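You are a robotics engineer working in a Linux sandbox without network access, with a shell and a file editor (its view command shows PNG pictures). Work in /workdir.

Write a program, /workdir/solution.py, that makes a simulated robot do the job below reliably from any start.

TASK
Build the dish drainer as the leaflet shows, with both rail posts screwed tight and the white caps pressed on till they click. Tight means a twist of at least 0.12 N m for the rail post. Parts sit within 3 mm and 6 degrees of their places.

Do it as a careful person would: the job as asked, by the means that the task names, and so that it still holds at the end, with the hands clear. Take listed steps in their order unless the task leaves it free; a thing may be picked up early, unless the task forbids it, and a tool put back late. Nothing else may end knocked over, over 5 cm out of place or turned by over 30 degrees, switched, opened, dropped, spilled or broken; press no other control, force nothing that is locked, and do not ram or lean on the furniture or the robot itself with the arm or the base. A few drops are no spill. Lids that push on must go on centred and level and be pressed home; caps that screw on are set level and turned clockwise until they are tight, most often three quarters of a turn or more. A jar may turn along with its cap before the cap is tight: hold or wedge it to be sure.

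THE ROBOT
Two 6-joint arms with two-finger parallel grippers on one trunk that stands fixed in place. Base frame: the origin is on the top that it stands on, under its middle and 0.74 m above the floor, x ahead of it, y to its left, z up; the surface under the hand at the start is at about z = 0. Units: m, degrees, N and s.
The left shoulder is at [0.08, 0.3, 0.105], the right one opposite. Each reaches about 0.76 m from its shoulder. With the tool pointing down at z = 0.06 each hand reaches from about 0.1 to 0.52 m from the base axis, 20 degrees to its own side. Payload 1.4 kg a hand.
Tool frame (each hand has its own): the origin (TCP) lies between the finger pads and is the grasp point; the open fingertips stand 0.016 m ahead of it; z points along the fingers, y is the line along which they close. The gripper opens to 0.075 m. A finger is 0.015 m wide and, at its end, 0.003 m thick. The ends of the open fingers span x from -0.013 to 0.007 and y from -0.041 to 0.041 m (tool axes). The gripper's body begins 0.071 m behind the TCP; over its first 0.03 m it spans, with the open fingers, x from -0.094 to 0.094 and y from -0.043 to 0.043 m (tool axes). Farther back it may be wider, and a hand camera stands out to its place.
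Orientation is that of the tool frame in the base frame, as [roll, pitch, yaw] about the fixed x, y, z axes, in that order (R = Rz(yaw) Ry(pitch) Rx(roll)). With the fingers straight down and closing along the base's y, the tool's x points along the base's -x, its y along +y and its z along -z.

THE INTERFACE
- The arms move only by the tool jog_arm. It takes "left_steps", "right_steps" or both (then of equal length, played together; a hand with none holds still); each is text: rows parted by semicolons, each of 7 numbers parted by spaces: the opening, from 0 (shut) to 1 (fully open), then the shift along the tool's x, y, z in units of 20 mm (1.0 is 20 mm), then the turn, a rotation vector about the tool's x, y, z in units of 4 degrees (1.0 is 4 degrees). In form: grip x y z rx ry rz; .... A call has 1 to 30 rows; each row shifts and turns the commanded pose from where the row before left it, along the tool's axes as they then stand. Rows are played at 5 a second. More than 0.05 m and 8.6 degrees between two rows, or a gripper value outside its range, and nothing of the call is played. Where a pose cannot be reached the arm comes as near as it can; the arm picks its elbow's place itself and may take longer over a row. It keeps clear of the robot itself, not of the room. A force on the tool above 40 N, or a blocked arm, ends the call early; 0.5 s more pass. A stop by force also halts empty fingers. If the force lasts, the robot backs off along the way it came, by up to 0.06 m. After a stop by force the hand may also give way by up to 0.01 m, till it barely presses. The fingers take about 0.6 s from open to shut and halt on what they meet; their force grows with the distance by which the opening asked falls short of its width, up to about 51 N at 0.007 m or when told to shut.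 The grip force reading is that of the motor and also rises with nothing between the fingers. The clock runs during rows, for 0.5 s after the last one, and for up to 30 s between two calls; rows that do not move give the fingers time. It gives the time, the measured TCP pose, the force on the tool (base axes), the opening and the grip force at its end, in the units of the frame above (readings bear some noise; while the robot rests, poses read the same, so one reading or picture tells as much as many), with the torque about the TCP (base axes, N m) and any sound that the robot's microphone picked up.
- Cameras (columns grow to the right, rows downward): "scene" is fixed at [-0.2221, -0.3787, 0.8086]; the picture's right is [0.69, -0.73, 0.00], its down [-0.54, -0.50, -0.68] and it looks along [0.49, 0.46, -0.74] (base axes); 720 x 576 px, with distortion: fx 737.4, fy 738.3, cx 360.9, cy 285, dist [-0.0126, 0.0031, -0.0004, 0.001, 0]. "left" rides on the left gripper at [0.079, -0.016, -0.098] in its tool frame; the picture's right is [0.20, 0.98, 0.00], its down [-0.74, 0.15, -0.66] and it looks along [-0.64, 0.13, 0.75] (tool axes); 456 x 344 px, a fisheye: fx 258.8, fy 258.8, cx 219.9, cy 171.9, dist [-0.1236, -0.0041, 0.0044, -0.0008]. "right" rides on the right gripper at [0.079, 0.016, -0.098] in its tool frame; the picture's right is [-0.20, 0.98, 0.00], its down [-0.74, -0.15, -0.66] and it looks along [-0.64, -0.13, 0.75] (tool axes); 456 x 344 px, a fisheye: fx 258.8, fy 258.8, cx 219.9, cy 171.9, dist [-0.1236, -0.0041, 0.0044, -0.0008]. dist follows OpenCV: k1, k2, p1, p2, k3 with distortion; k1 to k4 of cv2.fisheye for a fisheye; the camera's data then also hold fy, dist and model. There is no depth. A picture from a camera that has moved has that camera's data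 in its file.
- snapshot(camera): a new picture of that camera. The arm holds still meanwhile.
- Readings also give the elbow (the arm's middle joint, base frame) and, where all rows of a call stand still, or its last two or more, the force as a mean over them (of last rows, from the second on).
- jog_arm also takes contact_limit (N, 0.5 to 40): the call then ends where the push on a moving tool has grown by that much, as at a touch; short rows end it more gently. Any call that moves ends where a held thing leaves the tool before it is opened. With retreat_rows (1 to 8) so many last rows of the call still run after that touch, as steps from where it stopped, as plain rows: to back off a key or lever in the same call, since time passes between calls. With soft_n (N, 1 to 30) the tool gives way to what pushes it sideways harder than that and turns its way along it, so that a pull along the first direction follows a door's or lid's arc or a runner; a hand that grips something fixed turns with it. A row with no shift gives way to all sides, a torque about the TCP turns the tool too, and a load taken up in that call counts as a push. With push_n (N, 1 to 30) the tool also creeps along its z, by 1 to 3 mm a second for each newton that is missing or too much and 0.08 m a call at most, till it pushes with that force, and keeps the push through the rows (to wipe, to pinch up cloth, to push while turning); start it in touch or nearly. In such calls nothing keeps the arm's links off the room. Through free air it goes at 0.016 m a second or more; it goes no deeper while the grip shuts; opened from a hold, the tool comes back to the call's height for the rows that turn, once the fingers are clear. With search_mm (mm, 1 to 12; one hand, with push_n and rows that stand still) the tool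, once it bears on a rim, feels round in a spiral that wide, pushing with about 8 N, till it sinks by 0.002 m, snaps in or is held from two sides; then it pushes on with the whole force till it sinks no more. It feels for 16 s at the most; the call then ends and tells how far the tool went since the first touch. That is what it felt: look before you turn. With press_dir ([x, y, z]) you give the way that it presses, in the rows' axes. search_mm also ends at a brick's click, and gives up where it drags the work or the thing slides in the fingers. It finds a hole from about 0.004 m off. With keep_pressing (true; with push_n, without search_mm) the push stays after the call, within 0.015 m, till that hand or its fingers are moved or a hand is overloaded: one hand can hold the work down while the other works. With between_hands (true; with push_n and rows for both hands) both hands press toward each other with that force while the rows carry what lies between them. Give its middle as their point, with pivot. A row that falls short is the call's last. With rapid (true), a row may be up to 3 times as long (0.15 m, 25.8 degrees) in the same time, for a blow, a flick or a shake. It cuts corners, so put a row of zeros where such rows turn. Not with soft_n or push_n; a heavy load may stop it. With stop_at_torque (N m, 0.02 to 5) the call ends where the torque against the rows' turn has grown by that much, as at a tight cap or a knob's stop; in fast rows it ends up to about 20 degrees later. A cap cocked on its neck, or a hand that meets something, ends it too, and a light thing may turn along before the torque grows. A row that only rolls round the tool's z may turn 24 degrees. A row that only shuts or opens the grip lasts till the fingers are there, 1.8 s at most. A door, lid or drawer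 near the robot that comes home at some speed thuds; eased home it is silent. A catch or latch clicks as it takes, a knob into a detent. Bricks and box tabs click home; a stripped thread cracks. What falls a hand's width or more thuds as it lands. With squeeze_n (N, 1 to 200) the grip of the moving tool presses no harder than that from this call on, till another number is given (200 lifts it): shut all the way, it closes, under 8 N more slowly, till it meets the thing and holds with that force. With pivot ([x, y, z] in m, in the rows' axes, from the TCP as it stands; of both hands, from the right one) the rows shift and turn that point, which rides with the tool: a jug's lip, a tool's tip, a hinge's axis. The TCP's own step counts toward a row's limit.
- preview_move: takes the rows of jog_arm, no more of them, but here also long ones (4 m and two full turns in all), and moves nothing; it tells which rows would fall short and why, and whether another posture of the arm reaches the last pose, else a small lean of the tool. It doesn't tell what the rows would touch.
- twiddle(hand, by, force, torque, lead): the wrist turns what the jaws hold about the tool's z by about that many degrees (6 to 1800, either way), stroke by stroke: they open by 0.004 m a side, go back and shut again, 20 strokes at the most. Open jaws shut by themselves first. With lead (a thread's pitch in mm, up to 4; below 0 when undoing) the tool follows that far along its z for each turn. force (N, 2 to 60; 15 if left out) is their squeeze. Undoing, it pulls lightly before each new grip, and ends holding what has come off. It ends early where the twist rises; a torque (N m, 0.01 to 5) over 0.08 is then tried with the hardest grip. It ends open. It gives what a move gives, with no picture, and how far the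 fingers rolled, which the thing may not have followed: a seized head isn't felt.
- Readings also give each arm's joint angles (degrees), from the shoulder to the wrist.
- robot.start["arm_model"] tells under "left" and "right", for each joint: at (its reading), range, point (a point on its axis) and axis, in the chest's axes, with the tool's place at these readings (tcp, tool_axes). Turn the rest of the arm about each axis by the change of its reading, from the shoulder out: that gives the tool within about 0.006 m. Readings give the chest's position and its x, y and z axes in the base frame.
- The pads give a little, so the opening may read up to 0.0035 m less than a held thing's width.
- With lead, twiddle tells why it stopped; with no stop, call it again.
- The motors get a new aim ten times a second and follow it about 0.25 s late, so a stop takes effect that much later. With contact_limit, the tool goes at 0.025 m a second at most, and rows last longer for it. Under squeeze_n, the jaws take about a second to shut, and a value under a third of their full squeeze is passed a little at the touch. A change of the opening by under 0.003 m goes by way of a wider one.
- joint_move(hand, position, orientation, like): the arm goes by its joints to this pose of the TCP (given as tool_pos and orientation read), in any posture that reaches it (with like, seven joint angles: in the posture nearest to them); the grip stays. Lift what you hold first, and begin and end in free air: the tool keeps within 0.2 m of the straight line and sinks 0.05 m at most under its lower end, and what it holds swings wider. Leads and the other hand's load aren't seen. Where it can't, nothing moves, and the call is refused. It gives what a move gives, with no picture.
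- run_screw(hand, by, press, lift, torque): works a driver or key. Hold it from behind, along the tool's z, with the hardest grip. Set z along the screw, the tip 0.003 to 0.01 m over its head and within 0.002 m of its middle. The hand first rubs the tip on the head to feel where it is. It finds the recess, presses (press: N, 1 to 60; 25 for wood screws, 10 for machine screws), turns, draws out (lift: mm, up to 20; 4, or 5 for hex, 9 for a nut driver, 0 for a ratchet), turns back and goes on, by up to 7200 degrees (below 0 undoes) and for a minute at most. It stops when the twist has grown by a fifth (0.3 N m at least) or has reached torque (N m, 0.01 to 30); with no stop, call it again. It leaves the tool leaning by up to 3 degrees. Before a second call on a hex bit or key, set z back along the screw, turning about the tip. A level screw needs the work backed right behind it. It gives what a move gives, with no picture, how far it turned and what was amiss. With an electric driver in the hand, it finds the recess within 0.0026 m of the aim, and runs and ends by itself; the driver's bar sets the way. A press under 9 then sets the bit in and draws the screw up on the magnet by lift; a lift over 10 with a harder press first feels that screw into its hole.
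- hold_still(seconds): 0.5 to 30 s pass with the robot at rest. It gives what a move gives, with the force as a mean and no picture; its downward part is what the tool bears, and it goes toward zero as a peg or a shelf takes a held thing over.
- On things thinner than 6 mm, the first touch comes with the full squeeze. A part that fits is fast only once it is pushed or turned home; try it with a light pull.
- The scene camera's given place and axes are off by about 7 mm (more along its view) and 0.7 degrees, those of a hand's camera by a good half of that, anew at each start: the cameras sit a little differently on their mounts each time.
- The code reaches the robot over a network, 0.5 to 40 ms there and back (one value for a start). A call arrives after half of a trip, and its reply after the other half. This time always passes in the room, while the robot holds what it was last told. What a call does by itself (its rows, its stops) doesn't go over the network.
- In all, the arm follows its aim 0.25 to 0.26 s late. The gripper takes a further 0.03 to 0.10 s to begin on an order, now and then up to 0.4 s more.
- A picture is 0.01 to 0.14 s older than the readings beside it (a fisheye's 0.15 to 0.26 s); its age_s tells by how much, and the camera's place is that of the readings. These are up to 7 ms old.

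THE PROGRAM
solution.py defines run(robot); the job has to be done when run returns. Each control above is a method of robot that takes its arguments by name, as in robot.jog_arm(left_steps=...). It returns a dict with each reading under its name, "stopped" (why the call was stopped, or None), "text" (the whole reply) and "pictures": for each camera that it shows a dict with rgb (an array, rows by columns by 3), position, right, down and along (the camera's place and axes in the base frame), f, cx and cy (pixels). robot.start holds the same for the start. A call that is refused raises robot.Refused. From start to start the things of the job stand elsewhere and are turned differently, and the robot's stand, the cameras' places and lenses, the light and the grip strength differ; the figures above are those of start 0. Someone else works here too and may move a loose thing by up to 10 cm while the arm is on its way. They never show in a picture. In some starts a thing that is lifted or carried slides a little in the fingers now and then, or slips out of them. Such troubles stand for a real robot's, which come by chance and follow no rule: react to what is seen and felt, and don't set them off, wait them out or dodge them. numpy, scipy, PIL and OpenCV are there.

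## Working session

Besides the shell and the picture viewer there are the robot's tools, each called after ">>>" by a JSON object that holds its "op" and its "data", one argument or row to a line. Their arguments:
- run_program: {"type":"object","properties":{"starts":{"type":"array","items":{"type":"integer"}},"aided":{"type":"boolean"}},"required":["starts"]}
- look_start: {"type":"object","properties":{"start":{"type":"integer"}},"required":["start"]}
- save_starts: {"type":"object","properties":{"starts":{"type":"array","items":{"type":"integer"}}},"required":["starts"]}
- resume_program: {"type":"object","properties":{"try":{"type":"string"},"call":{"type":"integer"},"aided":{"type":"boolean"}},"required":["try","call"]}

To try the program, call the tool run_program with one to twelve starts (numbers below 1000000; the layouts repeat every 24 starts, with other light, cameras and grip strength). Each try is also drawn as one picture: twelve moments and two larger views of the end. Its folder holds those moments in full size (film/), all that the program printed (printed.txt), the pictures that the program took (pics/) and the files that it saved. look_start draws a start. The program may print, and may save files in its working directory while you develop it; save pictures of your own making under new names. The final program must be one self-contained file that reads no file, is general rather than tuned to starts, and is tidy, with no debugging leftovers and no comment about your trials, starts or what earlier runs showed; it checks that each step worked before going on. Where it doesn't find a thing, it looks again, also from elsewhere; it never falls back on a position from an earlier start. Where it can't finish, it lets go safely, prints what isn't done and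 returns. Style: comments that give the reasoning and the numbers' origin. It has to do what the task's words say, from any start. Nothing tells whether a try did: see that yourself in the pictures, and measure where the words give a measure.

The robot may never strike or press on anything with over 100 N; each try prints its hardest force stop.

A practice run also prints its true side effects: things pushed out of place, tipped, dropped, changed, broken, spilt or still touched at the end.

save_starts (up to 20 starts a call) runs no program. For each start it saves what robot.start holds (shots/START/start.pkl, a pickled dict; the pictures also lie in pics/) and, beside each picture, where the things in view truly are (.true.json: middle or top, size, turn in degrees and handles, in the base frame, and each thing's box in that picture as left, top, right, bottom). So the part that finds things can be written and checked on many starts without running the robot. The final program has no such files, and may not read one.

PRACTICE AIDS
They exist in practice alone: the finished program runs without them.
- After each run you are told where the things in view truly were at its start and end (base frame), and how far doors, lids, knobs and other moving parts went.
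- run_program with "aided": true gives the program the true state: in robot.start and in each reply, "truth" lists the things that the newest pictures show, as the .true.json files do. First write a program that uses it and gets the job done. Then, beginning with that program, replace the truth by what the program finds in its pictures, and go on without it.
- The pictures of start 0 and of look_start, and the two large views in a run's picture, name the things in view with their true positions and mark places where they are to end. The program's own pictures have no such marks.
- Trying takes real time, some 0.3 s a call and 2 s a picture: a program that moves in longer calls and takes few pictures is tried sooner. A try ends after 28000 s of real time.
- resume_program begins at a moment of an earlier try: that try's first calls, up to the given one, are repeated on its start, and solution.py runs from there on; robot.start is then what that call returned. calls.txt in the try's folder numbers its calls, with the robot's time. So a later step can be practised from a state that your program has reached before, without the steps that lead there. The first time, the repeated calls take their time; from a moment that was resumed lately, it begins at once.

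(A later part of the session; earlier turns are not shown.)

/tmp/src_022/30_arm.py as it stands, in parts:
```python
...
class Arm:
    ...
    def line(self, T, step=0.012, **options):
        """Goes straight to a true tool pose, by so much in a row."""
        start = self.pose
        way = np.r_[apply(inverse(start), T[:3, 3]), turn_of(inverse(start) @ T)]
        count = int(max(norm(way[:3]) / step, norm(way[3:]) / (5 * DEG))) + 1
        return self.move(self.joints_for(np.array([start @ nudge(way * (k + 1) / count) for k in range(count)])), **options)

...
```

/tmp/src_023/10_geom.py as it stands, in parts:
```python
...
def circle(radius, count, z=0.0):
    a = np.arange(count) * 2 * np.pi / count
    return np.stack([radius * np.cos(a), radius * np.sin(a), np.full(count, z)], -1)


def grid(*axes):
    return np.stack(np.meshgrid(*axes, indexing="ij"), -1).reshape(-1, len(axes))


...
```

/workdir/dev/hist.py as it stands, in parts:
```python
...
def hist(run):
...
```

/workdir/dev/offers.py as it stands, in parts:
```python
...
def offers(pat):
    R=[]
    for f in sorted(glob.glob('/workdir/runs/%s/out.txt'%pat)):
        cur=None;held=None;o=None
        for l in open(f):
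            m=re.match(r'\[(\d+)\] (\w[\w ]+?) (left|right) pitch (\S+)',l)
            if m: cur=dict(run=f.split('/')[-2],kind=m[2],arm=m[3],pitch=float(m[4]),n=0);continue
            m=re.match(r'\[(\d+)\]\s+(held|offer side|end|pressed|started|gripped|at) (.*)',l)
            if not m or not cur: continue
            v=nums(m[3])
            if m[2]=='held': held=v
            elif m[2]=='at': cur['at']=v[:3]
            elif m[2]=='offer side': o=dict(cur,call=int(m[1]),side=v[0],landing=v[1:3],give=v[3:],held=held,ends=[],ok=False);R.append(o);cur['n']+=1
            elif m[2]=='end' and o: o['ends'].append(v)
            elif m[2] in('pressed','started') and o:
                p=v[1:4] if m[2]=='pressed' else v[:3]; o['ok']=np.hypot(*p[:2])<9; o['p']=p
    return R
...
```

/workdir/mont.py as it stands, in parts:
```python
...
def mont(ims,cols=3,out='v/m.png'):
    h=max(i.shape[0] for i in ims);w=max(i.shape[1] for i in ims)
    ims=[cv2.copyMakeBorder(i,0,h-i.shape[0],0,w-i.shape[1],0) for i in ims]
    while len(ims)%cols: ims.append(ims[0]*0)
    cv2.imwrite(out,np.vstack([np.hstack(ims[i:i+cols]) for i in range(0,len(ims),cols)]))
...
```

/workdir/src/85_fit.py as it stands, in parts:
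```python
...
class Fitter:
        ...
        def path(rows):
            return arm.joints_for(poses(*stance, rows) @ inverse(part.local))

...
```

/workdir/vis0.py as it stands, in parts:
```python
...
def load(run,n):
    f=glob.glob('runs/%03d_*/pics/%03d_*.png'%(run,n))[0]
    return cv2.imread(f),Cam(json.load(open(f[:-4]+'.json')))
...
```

```bash
cd /workdir && cat src/80_plan.py dev/k1.py dev/logwrap.py dev/hist.py dev/t.sh dev/sb.sh
```

```text
# ---------------------------------------------------------------- choosing grasps

PAD = np.array([-1, 0, 8]) * MM                                 # the middle of the pads' ends, in tool axes
FINGERTIPS = np.array([(7, 0, 16), (-5, 0, 16), (-56, 0, -43)]) * MM
PLAY = 19 * MM          # how much wider than a part the jaws open; the cup leaves no more
NARROW_PLAY = 10 * MM   # the same where there is no room for that
HOVER = 14 * MM         # how high the fingers, or a part's lower end, wait while the camera looks
# Where a part may be gripped (x and z in mm).
GRIPS = {POST: [(0, z) for z in (97, 82, 67, 52)], CUP: [(0, 86), (0, 74)], CAP: [(0, 10)],
         PLATE_PEG: [(0, z) for z in (80, 66, 52)], GLASS_PEG: [(0, z) for z in (119, 102, 85, 68)],
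         RAIL: [(x, 10) for x in range(-100, 101, 25)]}
# The lean with which a part is offered to its hole, and the axis of that lean.
LEANS = {POST: (1, 12 * DEG), PLATE_PEG: (1, 12 * DEG), GLASS_PEG: (1, 12 * DEG), CAP: (1, 12 * DEG),
         CUP: (1, 6 * DEG), RAIL: (0, 10 * DEG)}
STROKE_STEP = 7.5 * DEG
GOOD, RELAY_COST = 5.0, 3.0     # a cost that needs no bettering, and the cost of setting a part down on the way


def grasps(kind):
    """Tool poses in the part's frame, and their costs.

    A hand that points down presses best. The pads let a part turn at about 0.25 N m, so a short lever is safest.
    """
    rank, pitch = grid(np.arange(len(GRIPS[kind])), np.arange(-86, 95 + 45 * (kind is CAP), 8) * DEG).T
    x, z = np.array(GRIPS[kind])[rank.astype(int)].T * MM
    lever = np.abs(x) + z - z.min()
    return tool_pose(np.stack([x, 0 * x, z], -1), 0, pitch) @ pose(-PAD), 25 * lever + 2 * (pitch - 15 * DEG) ** 2


def twins(kind, place):
    """All the poses in which a part looks the same."""
    turns = spin(2, np.arange(0, 360, 12 if kind.round else 180) * DEG)
    if kind in (PLATE_PEG, GLASS_PEG) and place[2, 2] < 0.8:
        turns = np.r_[turns, shift(z=kind.high) @ spin(1, np.pi) @ turns]
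    return place @ turns


def clear_above(part, tools):
    """How far these tool poses have to rise for the fingers to hover over a part, and not to put a low one in the shade."""
    return max(part.skin[:, 2].max() + HOVER, 55 * MM * (part.kind is CAP)) - apply(tools, FINGERTIPS)[..., 2].min(-1)


def leaning(kind, share):
    """A lean about the middle of the part's lower end."""
    axis, angle = LEANS[kind]
    return shift(z=kind.low) @ spin(axis, share * angle) @ shift(z=-kind.low)


def drag_of(kind, leant):
    """The level direction in which a leaning part is dragged: toward its lean, or against it if it has the hole."""
    return unit(leant[..., :3, 2] * [1, 1, 0]) * (-1 if kind in (CAP, RAIL) else 1)


# One pick and place: the part's pose to grasp it by, the tool's pose in that frame, and the jaws' opening.
Carry = namedtuple("Carry", "part arm place hold opening site")


class Planner:
    """Finds an arm and a grasp that suit both where a part is and where it goes."""

    def __init__(self, world):
        self.world, self.shunned = world, []

    def shun(self, arm, q):
        """Makes a stance that has failed, and those like it, dearer."""
        self.shunned.append((arm, q))

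    def strain(self, arm, tools, opening, ignore=()):
        """A cost for each tool pose that grows as room and joint travel run out; infinite where they have."""
        q = arm.joints_for(tools)
        room, cost = arm.room(q), np.full(len(tools), np.inf)
        able = room > 2.5 * DEG
        if able.any():
            gaps = self.world.gaps(arm, q[able], opening, ignore)
            gaps[:, :-2 * len(FINGER_BALLS)] -= 6 * MM     # only the fingers' place is known to a millimetre or two
            least = gaps.min(1)
            cost[able] = (np.where(least > MM, 10 * np.exp(-least / (3 * MM)), np.inf) + 0.03 * np.exp(-gaps / 0.01).sum(1)
                          + 4 * np.exp(-room[able] / (4 * DEG)) + 0.8 * q[able, 4] ** 2 + 0.1 * q[able, 5] ** 2
                          + sum(3 * np.exp(-(sweep(q[able], bad) / 0.04) ** 2) for who, bad in self.shunned if who is arm))
        return cost

    def stances(self, arm, part, site, holds, play=PLAY):
        """For each grasp the best way to take the part (site is the part) or to set it down at a site.

        Gives the costs, the part's poses, and the sides (1 or -1) toward which it has room to lean.
        """
        kind, places = part.kind, twins(part.kind, site.pose)
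        hold, turn = grid(np.arange(len(holds)), np.arange(len(places))).T
        tools, width = places[turn] @ holds[hold], kind.width
        low = np.maximum(site.skin[:, 2].min() + 8 * MM - apply(tools, FINGERTIPS)[..., 2].min(1), 0)
        cost = np.where((np.abs(tools[:, 2, 1]) < 0.2) & (tools[:, 2, 2] < 0) & (low < 16 * MM)
                        & (arm.room(arm.solve(tools)) > -5 * DEG), 0, np.inf)
        ignore, side = [] if site is part else [part], np.ones(len(tools))

        def strain(poses, opening, ignore):
            costs, live = cost.copy(), np.isfinite(cost)
            if live.any():
                costs[live] = np.maximum(cost[live], self.strain(arm, poses[live], opening, ignore))
            return costs

        top = clear_above(site, tools)
        for rise in (top, low, (low + top) / 2):
            cost = strain(shift(z=rise) @ tools, width + play, ignore)
        cost = strain(shift(z=low) @ tools, width, [part])
        if site is not part and site.final and kind is POST:
            cost = strain(shift(z=5 * MM) @ places[turn] @ spin(2, -FIRST_TURN) @ holds[hold], width + play, ignore)
        if site is not part and site.depth:
            others, both = [t for t in self.world.around(arm, ignore) if t.kind is not BASE and t is not site.parent], []
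            for way in (1, -1):
                leant = shift(z=site.depth + HOVER / 2) @ places @ leaning(kind, way)
                free = self.world.distances(apply(leant, kind.skin()), others, FAR).min(1) > 3 * MM
                # A part follows the soft wrist well when it is drawn toward it, and badly when it is pushed ahead of it.
                wrist = unit((leant[turn] @ holds[hold] @ inverse(arm.reach) - leant[turn])[:, :3, 3])
                pushed = 5 * np.maximum(-(wrist * drag_of(kind, leant[turn])).sum(1), 0)
                both.append(np.where(free[turn], strain(leant[turn] @ holds[hold], width, ignore) + pushed, np.inf))
            cost, side = np.min(both, 0), 1 - 2 * np.argmin(both, 0)
        # The camera should see the part from just above the place, and its lower end when it is in the hand.
        spot = apply(site.pose, kind.middle)
        rays = (shift(z=top) @ tools @ arm.mount)[:, :3, 3] - spot
        cost = cost + 1.5 * (self.world.depths(spot, unit(rays), self.world.around(arm, [part]), 4 * MM) < norm(rays))
        ends = unit(apply(inverse(holds @ arm.mount), kind.low * EZ))
        cost = cost + 4 * ramp(np.arccos(ends[hold, 2]), 28 * DEG, 40 * DEG) * (site is not part and site.depth > 0)
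        best = cost.reshape(len(holds), -1).argmin(1) + np.arange(len(holds)) * len(places)
        return cost[best], places[turn[best]], side[best]

    def swing(self, post):
        """The arm and the tool poses, in the post's frame, of the longest clockwise stroke that has room."""
        holds, best = grasps(POST)[0], (0, None, None)
        holds = holds[:len(holds) // len(GRIPS[POST])]
        turns = spin(2, -np.arange(0, 2 * np.pi, STROKE_STEP))
        for arm in self.world.arms:
            for hold in holds:
                tools = post.pose @ turns @ hold
                strain = np.max([self.strain(arm, shift(z=rise) @ tools, POST.width + PLAY, [post])
                                 for rise in (0, clear_above(post, tools))], 0)
                for first in np.flatnonzero(strain < 4):
                    stroke = np.roll(np.arange(len(turns)), -first)[:25]
                    stroke = stroke[np.cumprod(strain[stroke] < 4) > 0]
                    # The more the hand points down, the more it turns by its wrist alone, and the less it shoves.
                    worth = len(stroke) * (1 - 0.5 * abs(hold[0, 2])) - strain[stroke].mean()
                    if worth > best[0] and len(stroke) > 4:
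                        best = worth, arm, turns[stroke] @ hold
        if not best[1]:
            raise Setback("there is no room to turn the post")
        return best[1:]

    def relays(self, part):
        """Places where a part can be left to be taken anew: free holes of its holder, or free spots of the table."""
        world, kind = self.world, part.kind
        places = [site for holder in world.of(*SLOTS) for site in sites(holder) if site.kind is kind]
        spots = world.random.uniform([0.06, -0.22, -np.pi], [0.32, 0.28, np.pi], (300, 3))
        rests = kind.rests()[:2] if part.pose[2, 2] < -0.5 else kind.rests()[:1]
        places += [Site(kind, flat_pose(*spot) @ rest) for spot in spots for rest in rests]

        def free(site):
            others = [thing for thing in world.things if thing not in (part, world.table, site.parent)]
            return world.distances(site.skin, others, FAR).min() > 15 * MM and norm(site.middle - part.middle) > 0.01

        return islice(filter(free, places), 60)

    def choose(self, parts, goal):
        """The cheapest carry that brings one of the parts to the goal, or to a place from which it can get there."""
        kind, arms, offers, starts = goal.kind, self.world.arms, [], {}
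        holds, liking = grasps(kind)
        held = parts[0].parent in arms
        if held:
            holds, liking = np.r_[[inverse(parts[0].local)], holds], np.r_[0, liking]
        ends = {arm: liking + self.stances(arm, parts[0], goal, holds)[0] for arm in arms}

        def offer(start, site, onward):
            (part, arm, play), (costs, places) = start, starts[start]
            k = (costs + onward).argmin()
            offers.append(((costs + onward)[k], Carry(part, arm, places[k], holds[k], kind.width + play, site)))

        def best():
            return min(offers, key=lambda each: each[0])

        for play, part in product((PLAY, NARROW_PLAY), parts):
            for arm in arms:
                if held:
                    costs, places = np.where((np.arange(len(holds)) == 0) & (arm.held is part), 0, np.inf), [None] * len(holds)
                else:
                    costs, places, _ = self.stances(arm, part, part, holds, play)
                starts[part, arm, play] = costs + 1.5 * (play < PLAY), places
                offer((part, arm, play), goal, ends[arm])
            if best()[0] < GOOD:
                break
        part = min(starts, key=lambda start: (starts[start][0] + liking).min())[0]
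        able = [start for start in starts if start[0] is part and np.isfinite(starts[start][0]).any()]
        if best()[0] > GOOD + RELAY_COST and able:
            for count, site in enumerate(self.relays(part)):
                there = {arm: self.stances(arm, part, site, holds)[0] for arm in arms}
                rest = RELAY_COST + min((there[arm] + ends[arm]).min() for arm in arms)
                for start in able:
                    offer(start, site, liking + there[start[1]] + rest)
                if best()[0] < GOOD + RELAY_COST + 0.5 * count:
                    break
        self.cost = best()[0]  # trace
        if np.isinf(best()[0]):
            trace('no plan', [round(float(s[0].min()), 1) for s in starts.values()], [round(float(e.min()), 1) for e in ends.values()])
            raise Setback(f"no grasp brings the {kind.name} to its place")
        return best()[1]

    def plan(self, parts, goal):
        """The cheapest carry whose grasp the robot itself allows."""
        for _ in range(30):
            carry = self.choose(parts, goal)
            if carry.arm.held:
                return carry
            self.world.park(self.world.other(carry.arm))
            q = carry.arm.joints_for(carry.place @ carry.hold)
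            if carry.arm.allows(q, carry.opening + 6 * MM):
                return carry
            trace('  refused', carry.arm.side, q / DEG)
            self.shun(carry.arm, q)
        raise Setback(f"the {goal.kind.name} lies too close to the robot")


# insertion test: no screwing, go on after failures
Fitter.screw = lambda self, post: None
TRIES = 4
def main(robot):
    job = G['j'] = Job(robot)
    job.persist(job.survey.first_look)
    for goal in sites(job.survey.base):
        if goal.kind in (RAIL,): continue
        checkpoint(job)
        if not job.persist(job.advance, goal): trace('GAVE UP', goal.kind.name); job.persist(job.withdraw)
    job.persist(job.withdraw)


import pickle, time, sys, os, glob, json, traceback
np.set_printoptions(precision=2, suppress=True, linewidth=200)
RESUME = None
ROBOT = []
def trace(*a): print('[%d]' % (len(ROBOT[-1].log) - 1) if ROBOT else '', *['%.2f' % x if isinstance(x, (float, np.floating)) else x for x in a])
def load_log(d):
    out = []
    with open(d + '/log.pkl', 'rb') as f:
        try:
            while True: out.append(pickle.load(f))
        except EOFError: pass
    if isinstance(out[0], list):
        out = out[0]; fs = sorted(glob.glob(d + '/pics/*.png'), key=lambda f: int(os.path.basename(f).split('_')[0]))
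        def P(f): return dict(json.load(open(f[:-4] + '.json')), rgb=np.fromfile(f, np.uint8))
        out[0][2]['pictures'] = {f.split('_')[-1][:-4]: P(f) for f in fs[:3]}; fs = fs[3:]
        for e in out:
            if e[0] == 'snapshot': e[2]['pictures'] = {e[1]['camera']: P(fs.pop(0))}
    return out
def pack(r): return dict(r, pictures={k: dict(p, rgb=cv2.imencode('.png', np.asarray(p['rgb'])[..., ::-1])[1]) for k, p in r.get('pictures', {}).items()})
def unpack(r): return dict(r, pictures={k: dict(p, rgb=cv2.imdecode(p['rgb'], 1)[..., ::-1].copy()) for k, p in r.get('pictures', {}).items()})
class End(BaseException): pass
class Logged:
    """Logs calls; first replays `past` (a loaded log)."""
    def __init__(s, robot, past=()):
        ROBOT.append(s); s.r = robot; s.past = past; s.log = []; s.f = open('log.pkl', 'wb') if robot else None
        s.Refused = robot.Refused if robot else type('Refused', (Exception,), {})
        s.start = unpack(past[0][2]) if past else robot.start
        s.add(past[0] if past else ('start', {}, pack(robot.start)))
    def add(s, e):
        s.log.append(e)
        if s.f: pickle.dump(e, s.f); s.f.flush()
    def __getattr__(s, name):
        if name.startswith('__'): raise AttributeError(name)
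        def call(**kw):
            if len(s.log) < len(s.past):
                e = s.past[len(s.log)]; assert e[0] == name, (len(s.log), e[0], name); s.add(e)
                if isinstance(e[2], str): raise s.Refused(e[2])
                if len(s.log) == len(s.past): print('--- live from here')
                return unpack(e[2])
            if not s.r: raise End()
            t = time.time()
            try: r = getattr(s.r, name)(**kw)
            except s.Refused as e:
                s.add((name, kw, str(e))); raise
            s.add((name, kw, dict(pack(r), real=time.time() - t)))
            return r
        return call
def run(robot):
    out = sys.stdout; sys.stderr = sys.stdout = open('out.txt', 'w', buffering=1); t = time.time()
    try: main(Logged(robot, load_log('/workdir/runs/' + RESUME[0])[:RESUME[1] + 1] if RESUME else ()))
    except Exception: traceback.print_exc(limit=-4, file=sys.stdout)
    finally: print('real', round(time.time() - t), 'cpu', round(time.process_time())); sys.stdout.close(); sys.stderr = sys.stdout = out


# ---- checkpoints: state_<call>.pkl
G = {}; FROM = None
def skip(job, goal): return False
def checkpoint(job):
    robot = ROBOT[-1] if ROBOT else None
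    if not robot or not robot.r: return
    w, e = job.world, job.eyes; names = {id(v): k for k, v in globals().items() if isinstance(v, Kind)}
    def T(t): return dict(kind=names.get(id(t.kind)) or [s.__dict__ for s in t.kind.solids], parent=w.things.index(t.parent) if t.parent in w.things else None, attrs={k: v for k, v in t.__dict__.items() if k not in ('kind', 'parent')})
    pickle.dump(dict(arms=[{k: v for k, v in a.__dict__.items() if k not in ('robot', 'held', 'reply')} for a in w.arms], things=[T(t) for t in w.things], unseen=[T(t) for t in w.unseen],
                     cal=(e.calibration.state, e.calibration.doubt), grey=[e.grey[a] for a in w.arms], rng=w.random.bit_generator.state), open('state_%d.pkl' % (len(robot.log) - 1), 'wb'))
def restore(job, run, call):
    d = pickle.load(open('/workdir/runs/%s/state_%d.pkl' % (run, call), 'rb')); w, e = job.world, job.eyes
    def T(t):
        if isinstance(t['kind'], str): kind = globals()[t['kind']]
        else:
            ss = [Solid(0, 1, 1) for _ in t['kind']]; [s.__dict__.update(x) for s, x in zip(ss, t['kind'])]; kind = Kind('obstacle', None, *ss)
        th = Thing(kind, pose()); th.__dict__.update(t['attrs']); return th
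    w.things = [T(t) for t in d['things']]; w.unseen = [T(t) for t in d['unseen']]; w.table = w.things[0]; w.random.bit_generator.state = d['rng']
    for th, t in zip(w.things, d['things']): th.parent = None if t['parent'] is None else w.things[t['parent']]
    for a, x, g in zip(w.arms, d['arms'], d['grey']): a.__dict__.update(x); e.grey[a] = g
    job.survey.base = w.of(BASE)[0]; e.calibration = Calibration(w.arms, pose()); e.calibration.state, e.calibration.doubt = d['cal']
def resumed(robot, run, call, offline=False):
    """A job restored at a checkpoint; offline, the rest of the log is replayed."""
    log = load_log('/workdir/runs/' + run); r = Logged(robot, log if offline else log[:call + 1])
    for x in log[1:call + 1]: r.add(x)
    job = G['j'] = Job(r); restore(job, run, call); return job
def main(robot):
    job = G['j'] = resumed(robot.r, *FROM) if FROM else Job(robot)
    missing = job.build(); job.persist(job.withdraw); trace('END missing', missing, job.world.arms[0].reply['clock'])
exec(open('/workdir/dev/off.py').read())
import re
def hist(run):
    log=load_log(rundir(run));r0=Logged(None,log);arms={s:Arm(r0,s) for s in('left','right')};T={};H={}
    for i,(n,kw,r) in enumerate(log):
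        if isinstance(r,str) or i==0: continue
        if n=='joint_move': T[kw['hand']]=pose(kw['position'],Rotation.from_euler('xyz',kw['orientation'],degrees=True).as_matrix());arms[kw['hand']].note(r)
        if n=='jog_arm':
            s='left' if 'left_steps' in kw else 'right';a=arms[s];q0=a.q
            if s not in T: a.note(r);continue
            A=[a.solve(T[s])]
            for row_ in kw[s+'_steps'].split(';'):
                v=np.array(row_.split(),float);T[s]=T[s]@nudge(np.r_[v[1:4]*.02,v[4:]*4*DEG]);A.append(a.solve(T[s]))
            a.note(r);H[i]=dict(side=s,aims=np.array(A)/DEG,q0=q0/DEG,q=a.q/DEG)
    return H
if __name__=='__main__':
  H=hist('024_start0')
  for a,b in((63,69),(91,97),(103,109)):
    for i in range(a,b+1): h=H[i];print(i,'daim',h['aims'][-1]-h['aims'][0],'dq',h['q']-h['q0'],'aim-q',h['aims'][-1]-h['q'])
    print()
#!/bin/sh
# t.sh RUN A B [exclude regex]
awk -v a=$2 -v b=$3 '{ if (match($0,/^\[[0-9]+\]/)) n=substr($0,2,RLENGTH-2)+0; if (n>=a && n<=b) print }' /workdir/runs/$1/out.txt | grep -vE "SETBACK|${4:-XXXX}" | tr -s ' ' | cut -c1-150 | awk '!s[$0]++'
#!/bin/sh
# setbacks per run
for d in /workdir/runs/$1; do echo "== $(basename $d)"; awk '{ if (match($0,/^\[[0-9]+\]/)) n=substr($0,2,RLENGTH-2)+0; if ($0 ~ /^Setback|slipped|GAVE UP|No .* is to be|Error|END miss/) { sub(/^\[[0-9]+\] /,""); sub(/^Setback: (the )?/,""); $0=substr($0,1,70); if ($0==p) printf ",%d", n; else printf "\n %s %d", $0, n; p=$0 } } END {print ""}' $d/out.txt | grep -v '^$' | head -${2:-14}; done
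```

```bash
cd /workdir && cat > /tmp/creep.py <<'E'
exec(open('/workdir/dev/hist.py').read().split("if __name__")[0])
import matplotlib; matplotlib.use('Agg'); import matplotlib.pyplot as plt
D=[]
for run in sorted(os.path.basename(d) for d in glob.glob('/workdir/runs/024_*')):
    H=hist(run); txt=open('/workdir/runs/%s/out.txt'%run).read()
    S={int(m[1]):int(m[2]) for m in re.finditer(r'\[(\d+)\]\s+settle (\d)',txt)}
    pickle.dump((H,S),open('/tmp/H_%s.pkl'%run,'wb'))
    for i,c in S.items():
        if c>0 and i in H: h=H[i]; D.append((h['aims'][0],h['aims'][-1],h['q0'],h['q']))
D=np.array(D)
f,ax=plt.subplots(2,3,figsize=(13,7))
for j,a in enumerate(ax.ravel()):
    same=np.abs(D[:,1,j]-D[:,0,j])<0.01
    a.plot((D[:,1,j]-D[:,2,j])[same],(D[:,3,j]-D[:,2,j])[same],'b.',ms=3);a.plot((D[:,1,j]-D[:,2,j])[~same],(D[:,3,j]-D[:,2,j])[~same],'r.',ms=3);a.grid();a.set_title('j%d'%(j+1));a.set_xlim(-2,2);a.set_ylim(-.6,.6)
plt.tight_layout();plt.savefig('/workdir/v/m.png',dpi=75)
E
python3 /tmp/creep.py; cat dev/off.py | head -70
```

```text
import glob,json,pickle,sys,os,time
sys.path.insert(0,'/workdir')
for _f in sorted(glob.glob('/workdir/src/*.py')): exec(compile(open(_f).read(),_f,'exec'))
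from mont import mont
np.set_printoptions(precision=2,suppress=True,linewidth=200)
STARTS=[i for i in range(24) if i not in(18,21)]
def pic(f):
    d=json.load(open(f[:-4]+'.json'));d['rgb']=cv2.imread(f)[...,::-1].copy();return d
def rundir(run): return glob.glob('/workdir/runs/%03d_*'%run)[0] if isinstance(run,int) else '/workdir/runs/'+run
def rpic(run,n): return pic(glob.glob(rundir(run)+'/pics/%03d_*.png'%n)[0])
def spic(s,c): return pic(f'/workdir/shots/{s}/pics/000_{c}.png')
def show(v,sets=(),sc=2,box=None,gamma=1,text=None):
    im=(255*(np.clip(v.rgb[...,::-1],0,255)/255)**gamma).astype(np.uint8);o=np.zeros(2)
    if box is not None:
        x0,y0,x1,y1=[int(b) for b in box];im=cv2.copyMakeBorder(im,300,300,300,300,0)[y0+300:y1+300,x0+300:x1+300];o=np.array([x0,y0])
    im=cv2.resize(im,None,fx=sc,fy=sc,interpolation=cv2.INTER_CUBIC)
    for pts,col in zip(sets,[(0,255,0),(0,0,255),(255,255,0),(255,0,255),(0,255,255),(255,0,0)]*9):
        for p in np.reshape(pts,(-1,2)):
            if np.all(np.abs(p)<3000): cv2.circle(im,tuple(int(round(c*16)) for c in((p-o+.5)*sc-.5)),16,col,-1,cv2.LINE_AA,4)
    if v.fisheye: im=im[::-1,::-1].copy()
    if text: cv2.putText(im,str(text),(3,14),0,0.5,(0,255,255),1)
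    return im
exec(open('/workdir/dev/logwrap.py').read())
def Replay(run,upto=10**9): return Logged(None,load_log(rundir(run))[:upto+1])
def v8():
    V=pickle.load(open('/workdir/dev/v8.pkl','rb'));out={}
    for k,vs in V.items():
        for i,d in enumerate(vs):
            P=d['pose'];v=View(dict(rgb=d['rgb'],f=d['f'][0],fy=d['f'][1],cx=d['c'][0],cy=d['c'][1],model='fisheye',dist=d['dist'],right=P[:3,0],down=P[:3,1],along=P[:3,2],position=P[:3,3]));v.open=d['open'];out[k+str(i)]=v
    return out
def ortho(v,T,u,w,res=0.25,step=10,gamma=0.8):
    """picture of plane T (x right,y up) over ranges u,w in mm"""
    us=np.arange(u[0],u[1],res);ws=np.arange(w[1],w[0],-res)
    P=np.stack(np.broadcast_arrays(us[None],ws[:,None],0.),-1)*MM
    px=v.project(apply(T,P.reshape(-1,3))).reshape(len(ws),len(us),2).astype(np.float32)
    im=cv2.remap(v.rgb,px[...,0],px[...,1],cv2.INTER_CUBIC)[...,::-1];im=(255*(np.clip(im,0,255)/255)**gamma).astype(np.uint8).copy()
    if step:
        for a in range(int(np.ceil(u[0]/step))*step,int(u[1]),step):
            x=int(round((a-u[0])/res))
            if (a//step)%2==0: cv2.putText(im,str(a),(x-8,10),0,0.35,(0,255,255),1)
            for b in range(int(np.ceil(w[0]/step))*step,int(w[1]),step):
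                y=int(round((w[1]-b)/res));cv2.circle(im,(x,y),1,(255,255,0),-1)
                if (b//step)%2==0: cv2.putText(im,str(b),(0,y+4),0,0.35,(0,255,255),1)
    return im
def replay_views(run,*files,quiet=True):
    import io,contextlib
    for f in files: exec(compile(open('/workdir/dev/'+f).read(),f,'exec'),globals())
    ALL=[];_l=Arm.look
    def lk(s,*a,**k): v=_l(s,*a,**k);v.call=len(s.robot.log)-1;ALL.append(v);return v
    Arm.look=lk
    with contextlib.redirect_stdout(io.StringIO() if quiet else sys.stdout):
        try: main(Replay(run))
        except (End,AssertionError): pass
    Arm.look=_l
    return ALL
def side(v,p,u,w,res,step=10):
    d=p-v.eye;az=np.arctan2(d[1],d[0])
    return ortho(v,flat_pose(p[0],p[1],az-np.pi/2,p[2])@spin(0,np.pi/2),u,w,res,step)
def truth(s):
    out={}
    for f in glob.glob(f'/workdir/shots/{s}/pics/*.true.json'):
        for t in json.load(open(f))['things']: out[(t['name'],tuple(t.get('centre',())))]=t
    return list(out.values())
def snaps(run,sel=None,sc=1,cols=4,gamma=1):
    ims=[]
    for i,(n,kw,r) in enumerate(load_log(rundir(run))):
        if n=='snapshot' and (sel is None or i in sel):
            ims.append(show(View(list(unpack(r)['pictures'].values())[0]),sc=sc,text=f"{i} {kw['camera']}",gamma=gamma))
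    mont(ims,cols)
STD={'taken','stopped','text','clock','chest position','chest axes','pictures','real','truth','arm_model'}Traceback (most recent call last):
  File "/tmp/creep.py", line 2, in <module>
    import matplotlib; matplotlib.use('Agg'); import matplotlib.pyplot as plt
    ^^^^^^^^^^^^^^^^^
ModuleNotFoundError: No module named 'matplotlib'
```

View /workdir/v/m.png

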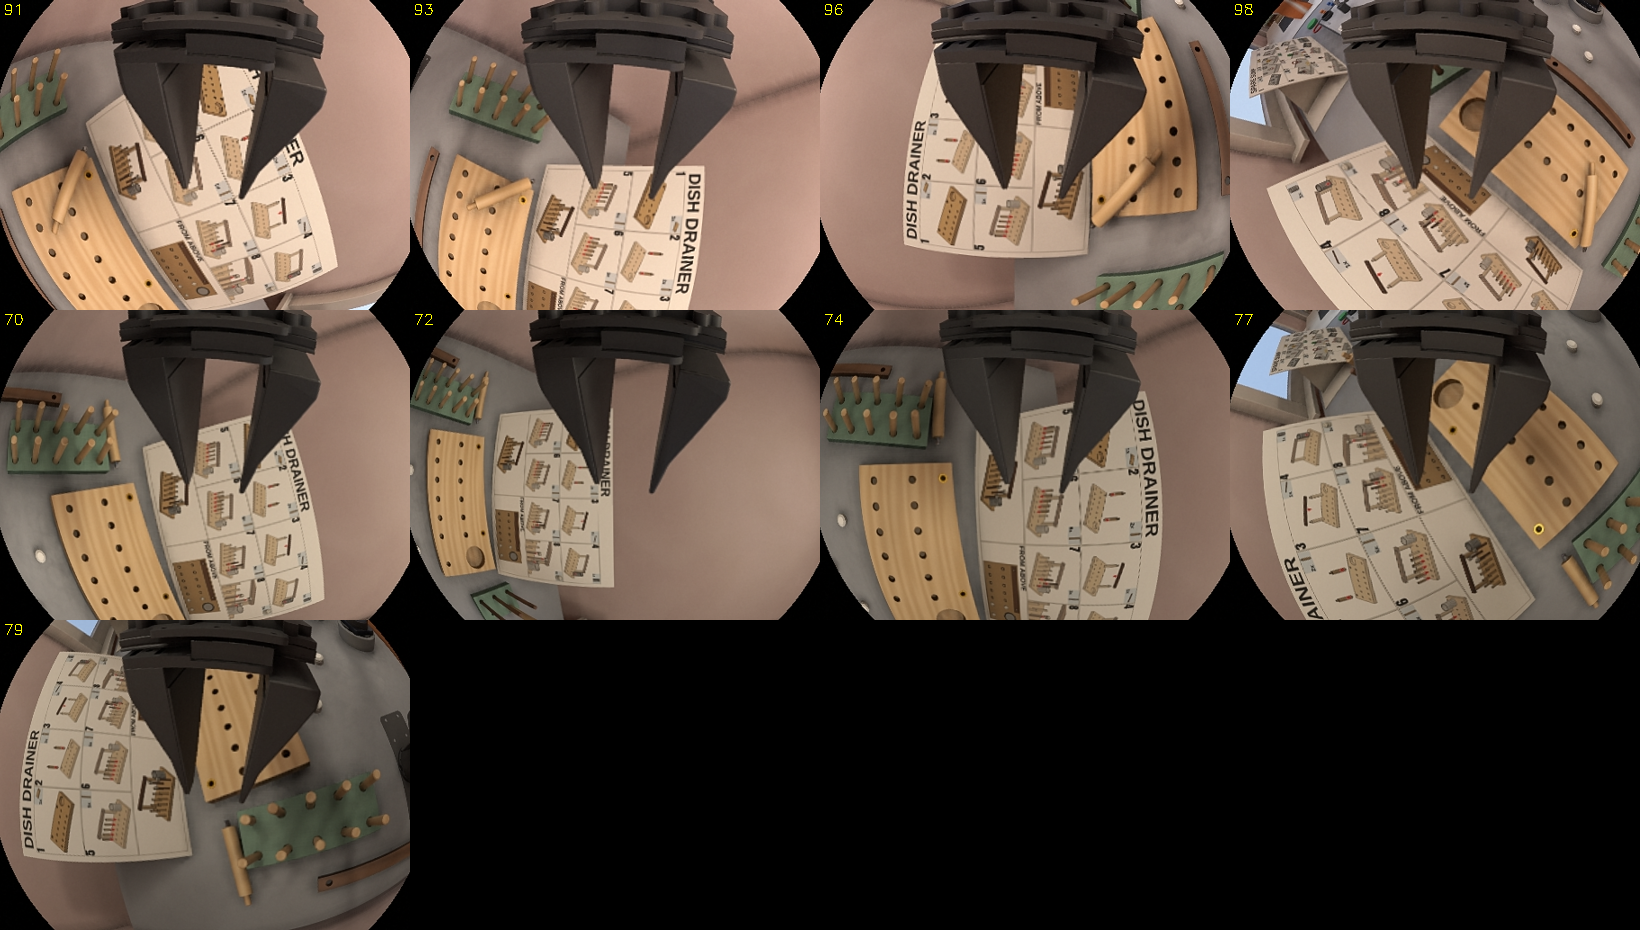

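```bash
cd /workdir && cat >> dev/off.py <<'E'
def scat(sets,xl,yl,title='',w=400,h=300,gx=None,gy=None):
    im=np.full((h,w,3),255,np.uint8);X=lambda x:int((x-xl[0])/(xl[1]-xl[0])*w);Y=lambda y:int((yl[1]-y)/(yl[1]-yl[0])*h)
    for x in np.arange(xl[0],xl[1],gx or (xl[1]-xl[0])/8): cv2.line(im,(X(x),0),(X(x),h),(210,)*3);cv2.putText(im,'%g'%round(x,3),(X(x),h-3),0,.3,(0,0,0))
    for y in np.arange(yl[0],yl[1],gy or (yl[1]-yl[0])/6): cv2.line(im,(0,Y(y)),(w,Y(y)),(210,)*3);cv2.putText(im,'%g'%round(y,3),(2,Y(y)),0,.3,(0,0,0))
    for (xs,ys),c in zip(sets,[(255,0,0),(0,0,255),(0,150,0),(200,0,200)]):
        for x,y in zip(xs,ys):
            if np.isfinite(x+y): cv2.circle(im,(X(x),Y(y)),1,c,-1)
    cv2.putText(im,title,(40,14),0,.5,(0,0,0));return im
E
cat > /tmp/creep.py <<'E'
exec(open('/workdir/dev/hist.py').read().split("if __name__")[0])
D=[]
for run in sorted(os.path.basename(d) for d in glob.glob('/workdir/runs/024_*')):
    H=hist(run); txt=open('/workdir/runs/%s/out.txt'%run).read()
    S={int(m[1]):int(m[2]) for m in re.finditer(r'\[(\d+)\]\s+settle (\d)',txt)}
    pickle.dump((H,S),open('/tmp/H_%s.pkl'%run,'wb'))
    for i,c in S.items():
        if c>0 and i in H: h=H[i]; D.append((h['aims'][0],h['aims'][-1],h['q0'],h['q']))
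D=np.array(D);ims=[]
for j in range(6):
    same=np.abs(D[:,1,j]-D[:,0,j])<0.01;x=D[:,1,j]-D[:,2,j];y=D[:,3,j]-D[:,2,j]
    ims.append(scat([(x[~same],y[~same]),(x[same],y[same])],(-2,2),(-.6,.6),'j%d'%(j+1)))
mont(ims,3)
E
python3 /tmp/creep.py
```

```text
(no output)
```

View /workdir/v/m.png

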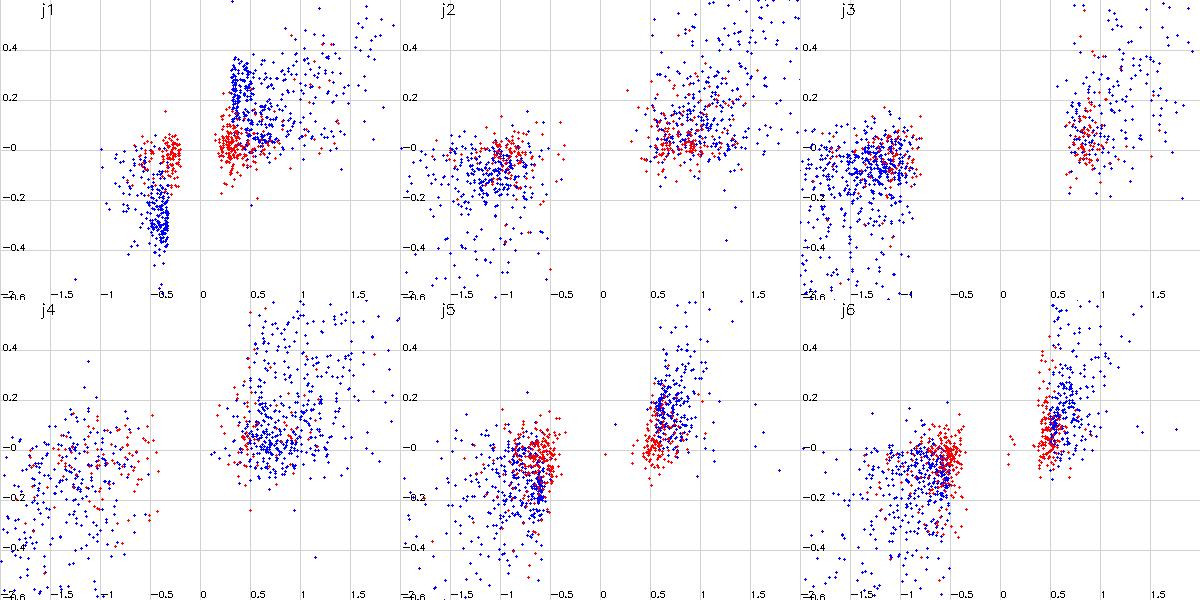

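```bash
cd /workdir && cat > /tmp/creep2.py <<'E'
exec(open('/workdir/dev/hist.py').read().split("if __name__")[0])
D=[];E=[]
for r,run in enumerate(sorted(os.path.basename(d) for d in glob.glob('/workdir/runs/024_*'))):
    H,S=pickle.load(open('/tmp/H_%s.pkl'%run,'rb')); txt=open('/workdir/runs/%s/out.txt'%run).read()
    at=[int(m[1]) for m in re.finditer(r'\[(\d+)\]\s+at ',txt)]
    for a in at:
        i=a-1
        while i in S:
            if i in H:
                h=H[i]; (D if S[i]>0 else E).append((h['aims'][0],h['aims'][-1],h['q0'],h['q'],np.full(6,2*r+(h['side']=='left'))))
            if S[i]==0: break
            i-=1
D=np.array(D);ims=[];print(len(D))
for j in range(6):
    rev=np.sign(D[:,0,j]-D[:,2,j])!=np.sign(D[:,1,j]-D[:,2,j]);x=D[:,1,j]-D[:,2,j];y=D[:,3,j]-D[:,2,j]
    ims.append(scat([(x[~rev],y[~rev]),(x[rev],y[rev])],(-2,2),(-.6,.6),'j%d red=reversal'%(j+1)))
mont(ims,3)
E=np.array(E)
for k in range(12):
    e=E[E[:,4,0]==k];print(k,len(e),np.median(np.abs(e[:,1]-e[:,3]),0), np.std(np.abs(e[:,1]-e[:,3]),0))
E
python3 /tmp/creep2.py
```

```text
112
0 3 [0.32 0.95 0.83 1.24 0.62 0.67] [0.1  0.23 0.11 0.19 0.27 0.09]
1 4 [0.22 1.08 0.21 0.39 0.64 0.29] [0.13 0.27 0.33 0.22 0.14 0.12]
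2 7 [0.22 1.16 0.85 1.13 0.51 0.43] [0.14 0.24 0.17 0.22 0.13 0.11]
3 8 [0.34 0.43 0.86 0.97 0.53 0.39] [0.19 0.26 0.15 0.28 0.2  0.22]
4 0 [nan nan nan nan nan nan] [nan nan nan nan nan nan]
5 4 [0.29 0.42 0.39 0.59 0.64 0.37] [0.25 0.23 0.14 0.19 0.12 0.15]
6 1 [0.19 0.69 1.07 0.94 0.3  0.44] [0. 0. 0. 0. 0. 0.]
7 7 [0.36 0.98 0.54 0.28 0.5  0.4 ] [0.13 0.35 0.3  0.22 0.22 0.16]
8 4 [0.48 0.78 0.83 0.7  0.6  0.6 ] [0.2  0.1  0.12 0.17 0.09 0.14]
9 10 [0.22 0.51 0.97 1.   0.48 0.45] [0.16 0.35 0.16 0.21 0.12 0.18]
10 3 [0.29 0.96 0.81 0.68 0.58 0.57] [0.02 0.24 0.06 0.11 0.2  0.02]
11 7 [0.41 0.84 0.74 1.11 0.52 0.3 ] [0.09 0.51 0.38 0.48 0.08 0.1 ]
numpy/_core/fromnumeric.py:3860: RuntimeWarning: Mean of empty slice.
  return _methods._mean(a, axis=axis, dtype=dtype,
numpy/_core/_methods.py:136: RuntimeWarning: invalid value encountered in divide
  ret = um.true_divide(
numpy/_core/_methods.py:222: RuntimeWarning: Degrees of freedom <= 0 for slice
  ret = _var(a, axis=axis, dtype=dtype, out=out, ddof=ddof,
numpy/_core/_methods.py:180: RuntimeWarning: invalid value encountered in divide
  arrmean = um.true_divide(arrmean, div, out=arrmean,
numpy/_core/_methods.py:211: RuntimeWarning: invalid value encountered in divide
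  ret = um.true_divide(
```

View /workdir/v/m.png

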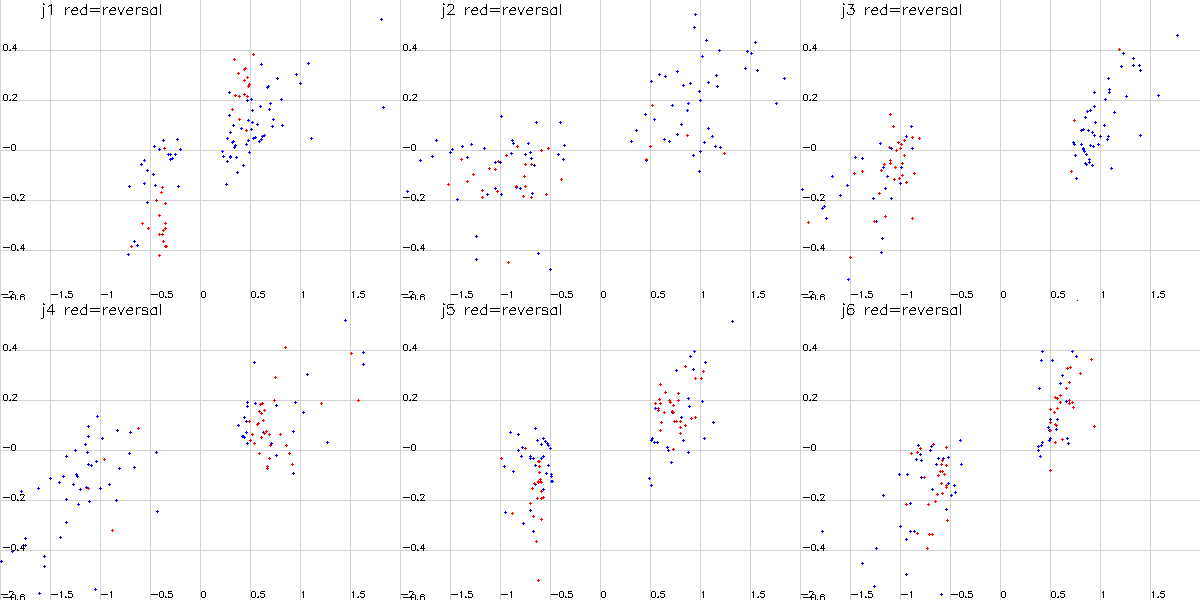

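```bash
cd /workdir && cat dev/offers.py; dev/t.sh 024_start3 100 125 | head -30
```

```text
import re,sys,glob,numpy as np
def nums(s): return [float(x) for x in re.findall(r'-?\d+\.?\d*',s)]
def offers(pat):
    R=[]
    for f in sorted(glob.glob('/workdir/runs/%s/out.txt'%pat)):
        cur=None;held=None;o=None
        for l in open(f):
            m=re.match(r'\[(\d+)\] (\w[\w ]+?) (left|right) pitch (\S+)',l)
            if m: cur=dict(run=f.split('/')[-2],kind=m[2],arm=m[3],pitch=float(m[4]),n=0);continue
            m=re.match(r'\[(\d+)\]\s+(held|offer side|end|pressed|started|gripped|at) (.*)',l)
            if not m or not cur: continue
            v=nums(m[3])
            if m[2]=='held': held=v
            elif m[2]=='at': cur['at']=v[:3]
            elif m[2]=='offer side': o=dict(cur,call=int(m[1]),side=v[0],landing=v[1:3],give=v[3:],held=held,ends=[],ok=False);R.append(o);cur['n']+=1
            elif m[2]=='end' and o: o['ends'].append(v)
            elif m[2] in('pressed','started') and o:
                p=v[1:4] if m[2]=='pressed' else v[:3]; o['ok']=np.hypot(*p[:2])<9; o['p']=p
    return R
if __name__=='__main__':
    R=[o for o in offers(sys.argv[1]) if o['n']==0 and 'at' in o]
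    for k in sorted({o['kind'] for o in R}):
        for s in (1,-1):
            S=[o for o in R if o['kind']==k and (o['give'][0]>0)==(s>0)]
            print(k,'push' if s>0 else 'pull',sum(o['ok'] for o in S),len(S))
    for o in R:
        if not o['ok'] or len(sys.argv)>2 and sys.argv[2] in o['kind']:
            print(o['run'],o['call'],o['kind'][:7],int(o['pitch']),int(o['side']),'give',o['give'][0],o['give'][2],o['give'][3],'L',int(o['give'][-1]),'|',*[' '.join('%.0f'%x for x in e[:3])+' |' for e in o['ends']],'OK' if o['ok'] else 'FAIL')
[101] wiggled [-1.06 2.83 0.39] [-6.11 -5.16 6.35]
[103] cutlery cup right pitch 18.00 cost 1.28 [126.42 -26.53 49.98] to [408.71 -11.63 60. ] t 195.70
[105] sight cutlery cup 0.67 [125.9 -24.86 49.96] [-0.51 1.62] [-0.01 0.04]
[106] settle 0 [-0.07 0.29 -0.46] [ 0.06 0.3 -0.21 0.16 -0.05 0.02]
[107] at [-0.13 0.14 0.8 ] tips 76.65 [ 1.5 -0.7 2. ]
[108] gripped 54.40 54.70
[111] base 183 184 21.65 [ 0.65 -4.56] -1.74
[111] held 0.53 [-9.49 -4.5 0.66] [0. 0.07 1.56]
[111] offer side -1 (-3.5, 0) give [-4.24 0.2 4.4 ] [12.65 10.29] lever 96.44
[112] settle 0 [ 0.38 0.54 -3.11] [-0. 0.51 -0.12 -0.11 -0.02 -0.24]
[113] settle 1 [-0.68 -0.7 -2.94] [ 0.06 0.39 -0.04 0.12 -0.13 -0.01]
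[114] settle 2 [-0.8 -0.88 -2.74] [ 0.03 0.35 -0.03 0.15 -0.08 0.1 ]
[115] settle 3 [-1.1 -0.58 -2.54] [ 0.04 0.35 -0.08 0.21 -0.03 -0. ]
[116] settle 4 [-1.23 -0.34 -2.39] [ 0.08 0.07 0.35 -0.15 -0.07 -0.13]
[118] end [-5.17 0.51 5.62] [6.56 0. ] [-1.37 0.41 9.7 ]
[119] end [12.14 1.09 -3.56] [ 3.91 -0.12] [-5.32 -1.04 0.1 ]
[120] end [13.18 -1.05 -8.26] [-2.42 0.16] [ 1.95 -0.52 4.6 ]
[121] pressed 6.00 [-5.97 -4.44 10.22] [-1.5 -1.17] [1.7 1.2 5.7] False
[122] pressed 15.00 [1.78 3. 7.78] [-1.97 -1.66] [1. 1.2 2. ] False
[123] pressed 22.00 [0.33 1.77 6.99] [-0.64 -0.31] [ 0.4 -0.3 2.8] False
[125] base 175 175 0.77 [-1.04 0.44] 0.03
[125] seated 0.77 [ 0.12 -0.06 0.09] [0.26 0.27]
```

```bash
cd /workdir && cat > /tmp/land.py <<'E'
exec(open('/workdir/dev/off.py').read())
exec(open('/workdir/dev/offers.py').read().split("if __name__")[0])
R=offers('024_*');ims=[]
for ks in (('plate peg','glass peg'),('cap',),('rail post',)):
    S=[o for o in R if o['kind'] in ks and len(o['ends'])>1]
    ok=np.array([o['ok'] for o in S]);L=np.array([o['ends'][0][:3] for o in S]);Dr=np.array([o['ends'][1][:3] for o in S])
    ims.append(scat([(L[ok,0],L[ok,1]),(L[~ok,0],L[~ok,1])],(-16,8),(-6,6),ks[0]+' landed along/across',gx=4,gy=2))
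    ims.append(scat([(L[ok,0]-np.array([o['landing'][0] for o in S])[ok],L[ok,2]),(L[~ok,0]-np.array([o['landing'][0] for o in S])[~ok],L[~ok,2])],(-8,8),(-6,6),ks[0]+' drift along / z',gx=4,gy=2))
    ims.append(scat([(Dr[ok,0],Dr[ok,1]),(Dr[~ok,0],Dr[~ok,1])],(-16,32),(-12,12),ks[0]+' dragged',gx=4,gy=4))
    import collections;print(ks,collections.Counter((o['n'],bool(o['ok'])) for o in S).most_common(20))
mont(ims,3)
E
sed -i 's/cv2.circle(im,(X(x),Y(y)),1,c,-1)/cv2.circle(im,(X(x),Y(y)),2,c,-1)/' dev/off.py; python3 /tmp/land.py
```

```text
('plate peg', 'glass peg') [((0, True), 64), ((0, False), 17), ((1, True), 9), ((1, False), 6), ((2, False), 4), ((3, False), 3), ((4, False), 3), ((5, False), 2), ((2, True), 1), ((5, True), 1), ((6, True), 1), ((6, False), 1), ((7, False), 1)]
('cap',) [((0, True), 10), ((0, False), 8), ((1, False), 5), ((2, False), 5), ((3, False), 5), ((4, False), 5), ((5, False), 5)]
('rail post',) [((0, True), 11), ((1, False), 6), ((2, False), 5), ((3, False), 5), ((4, False), 4), ((5, False), 4), ((0, False), 4), ((6, False), 1), ((7, False), 1), ((8, False), 1), ((4, True), 1)]
```

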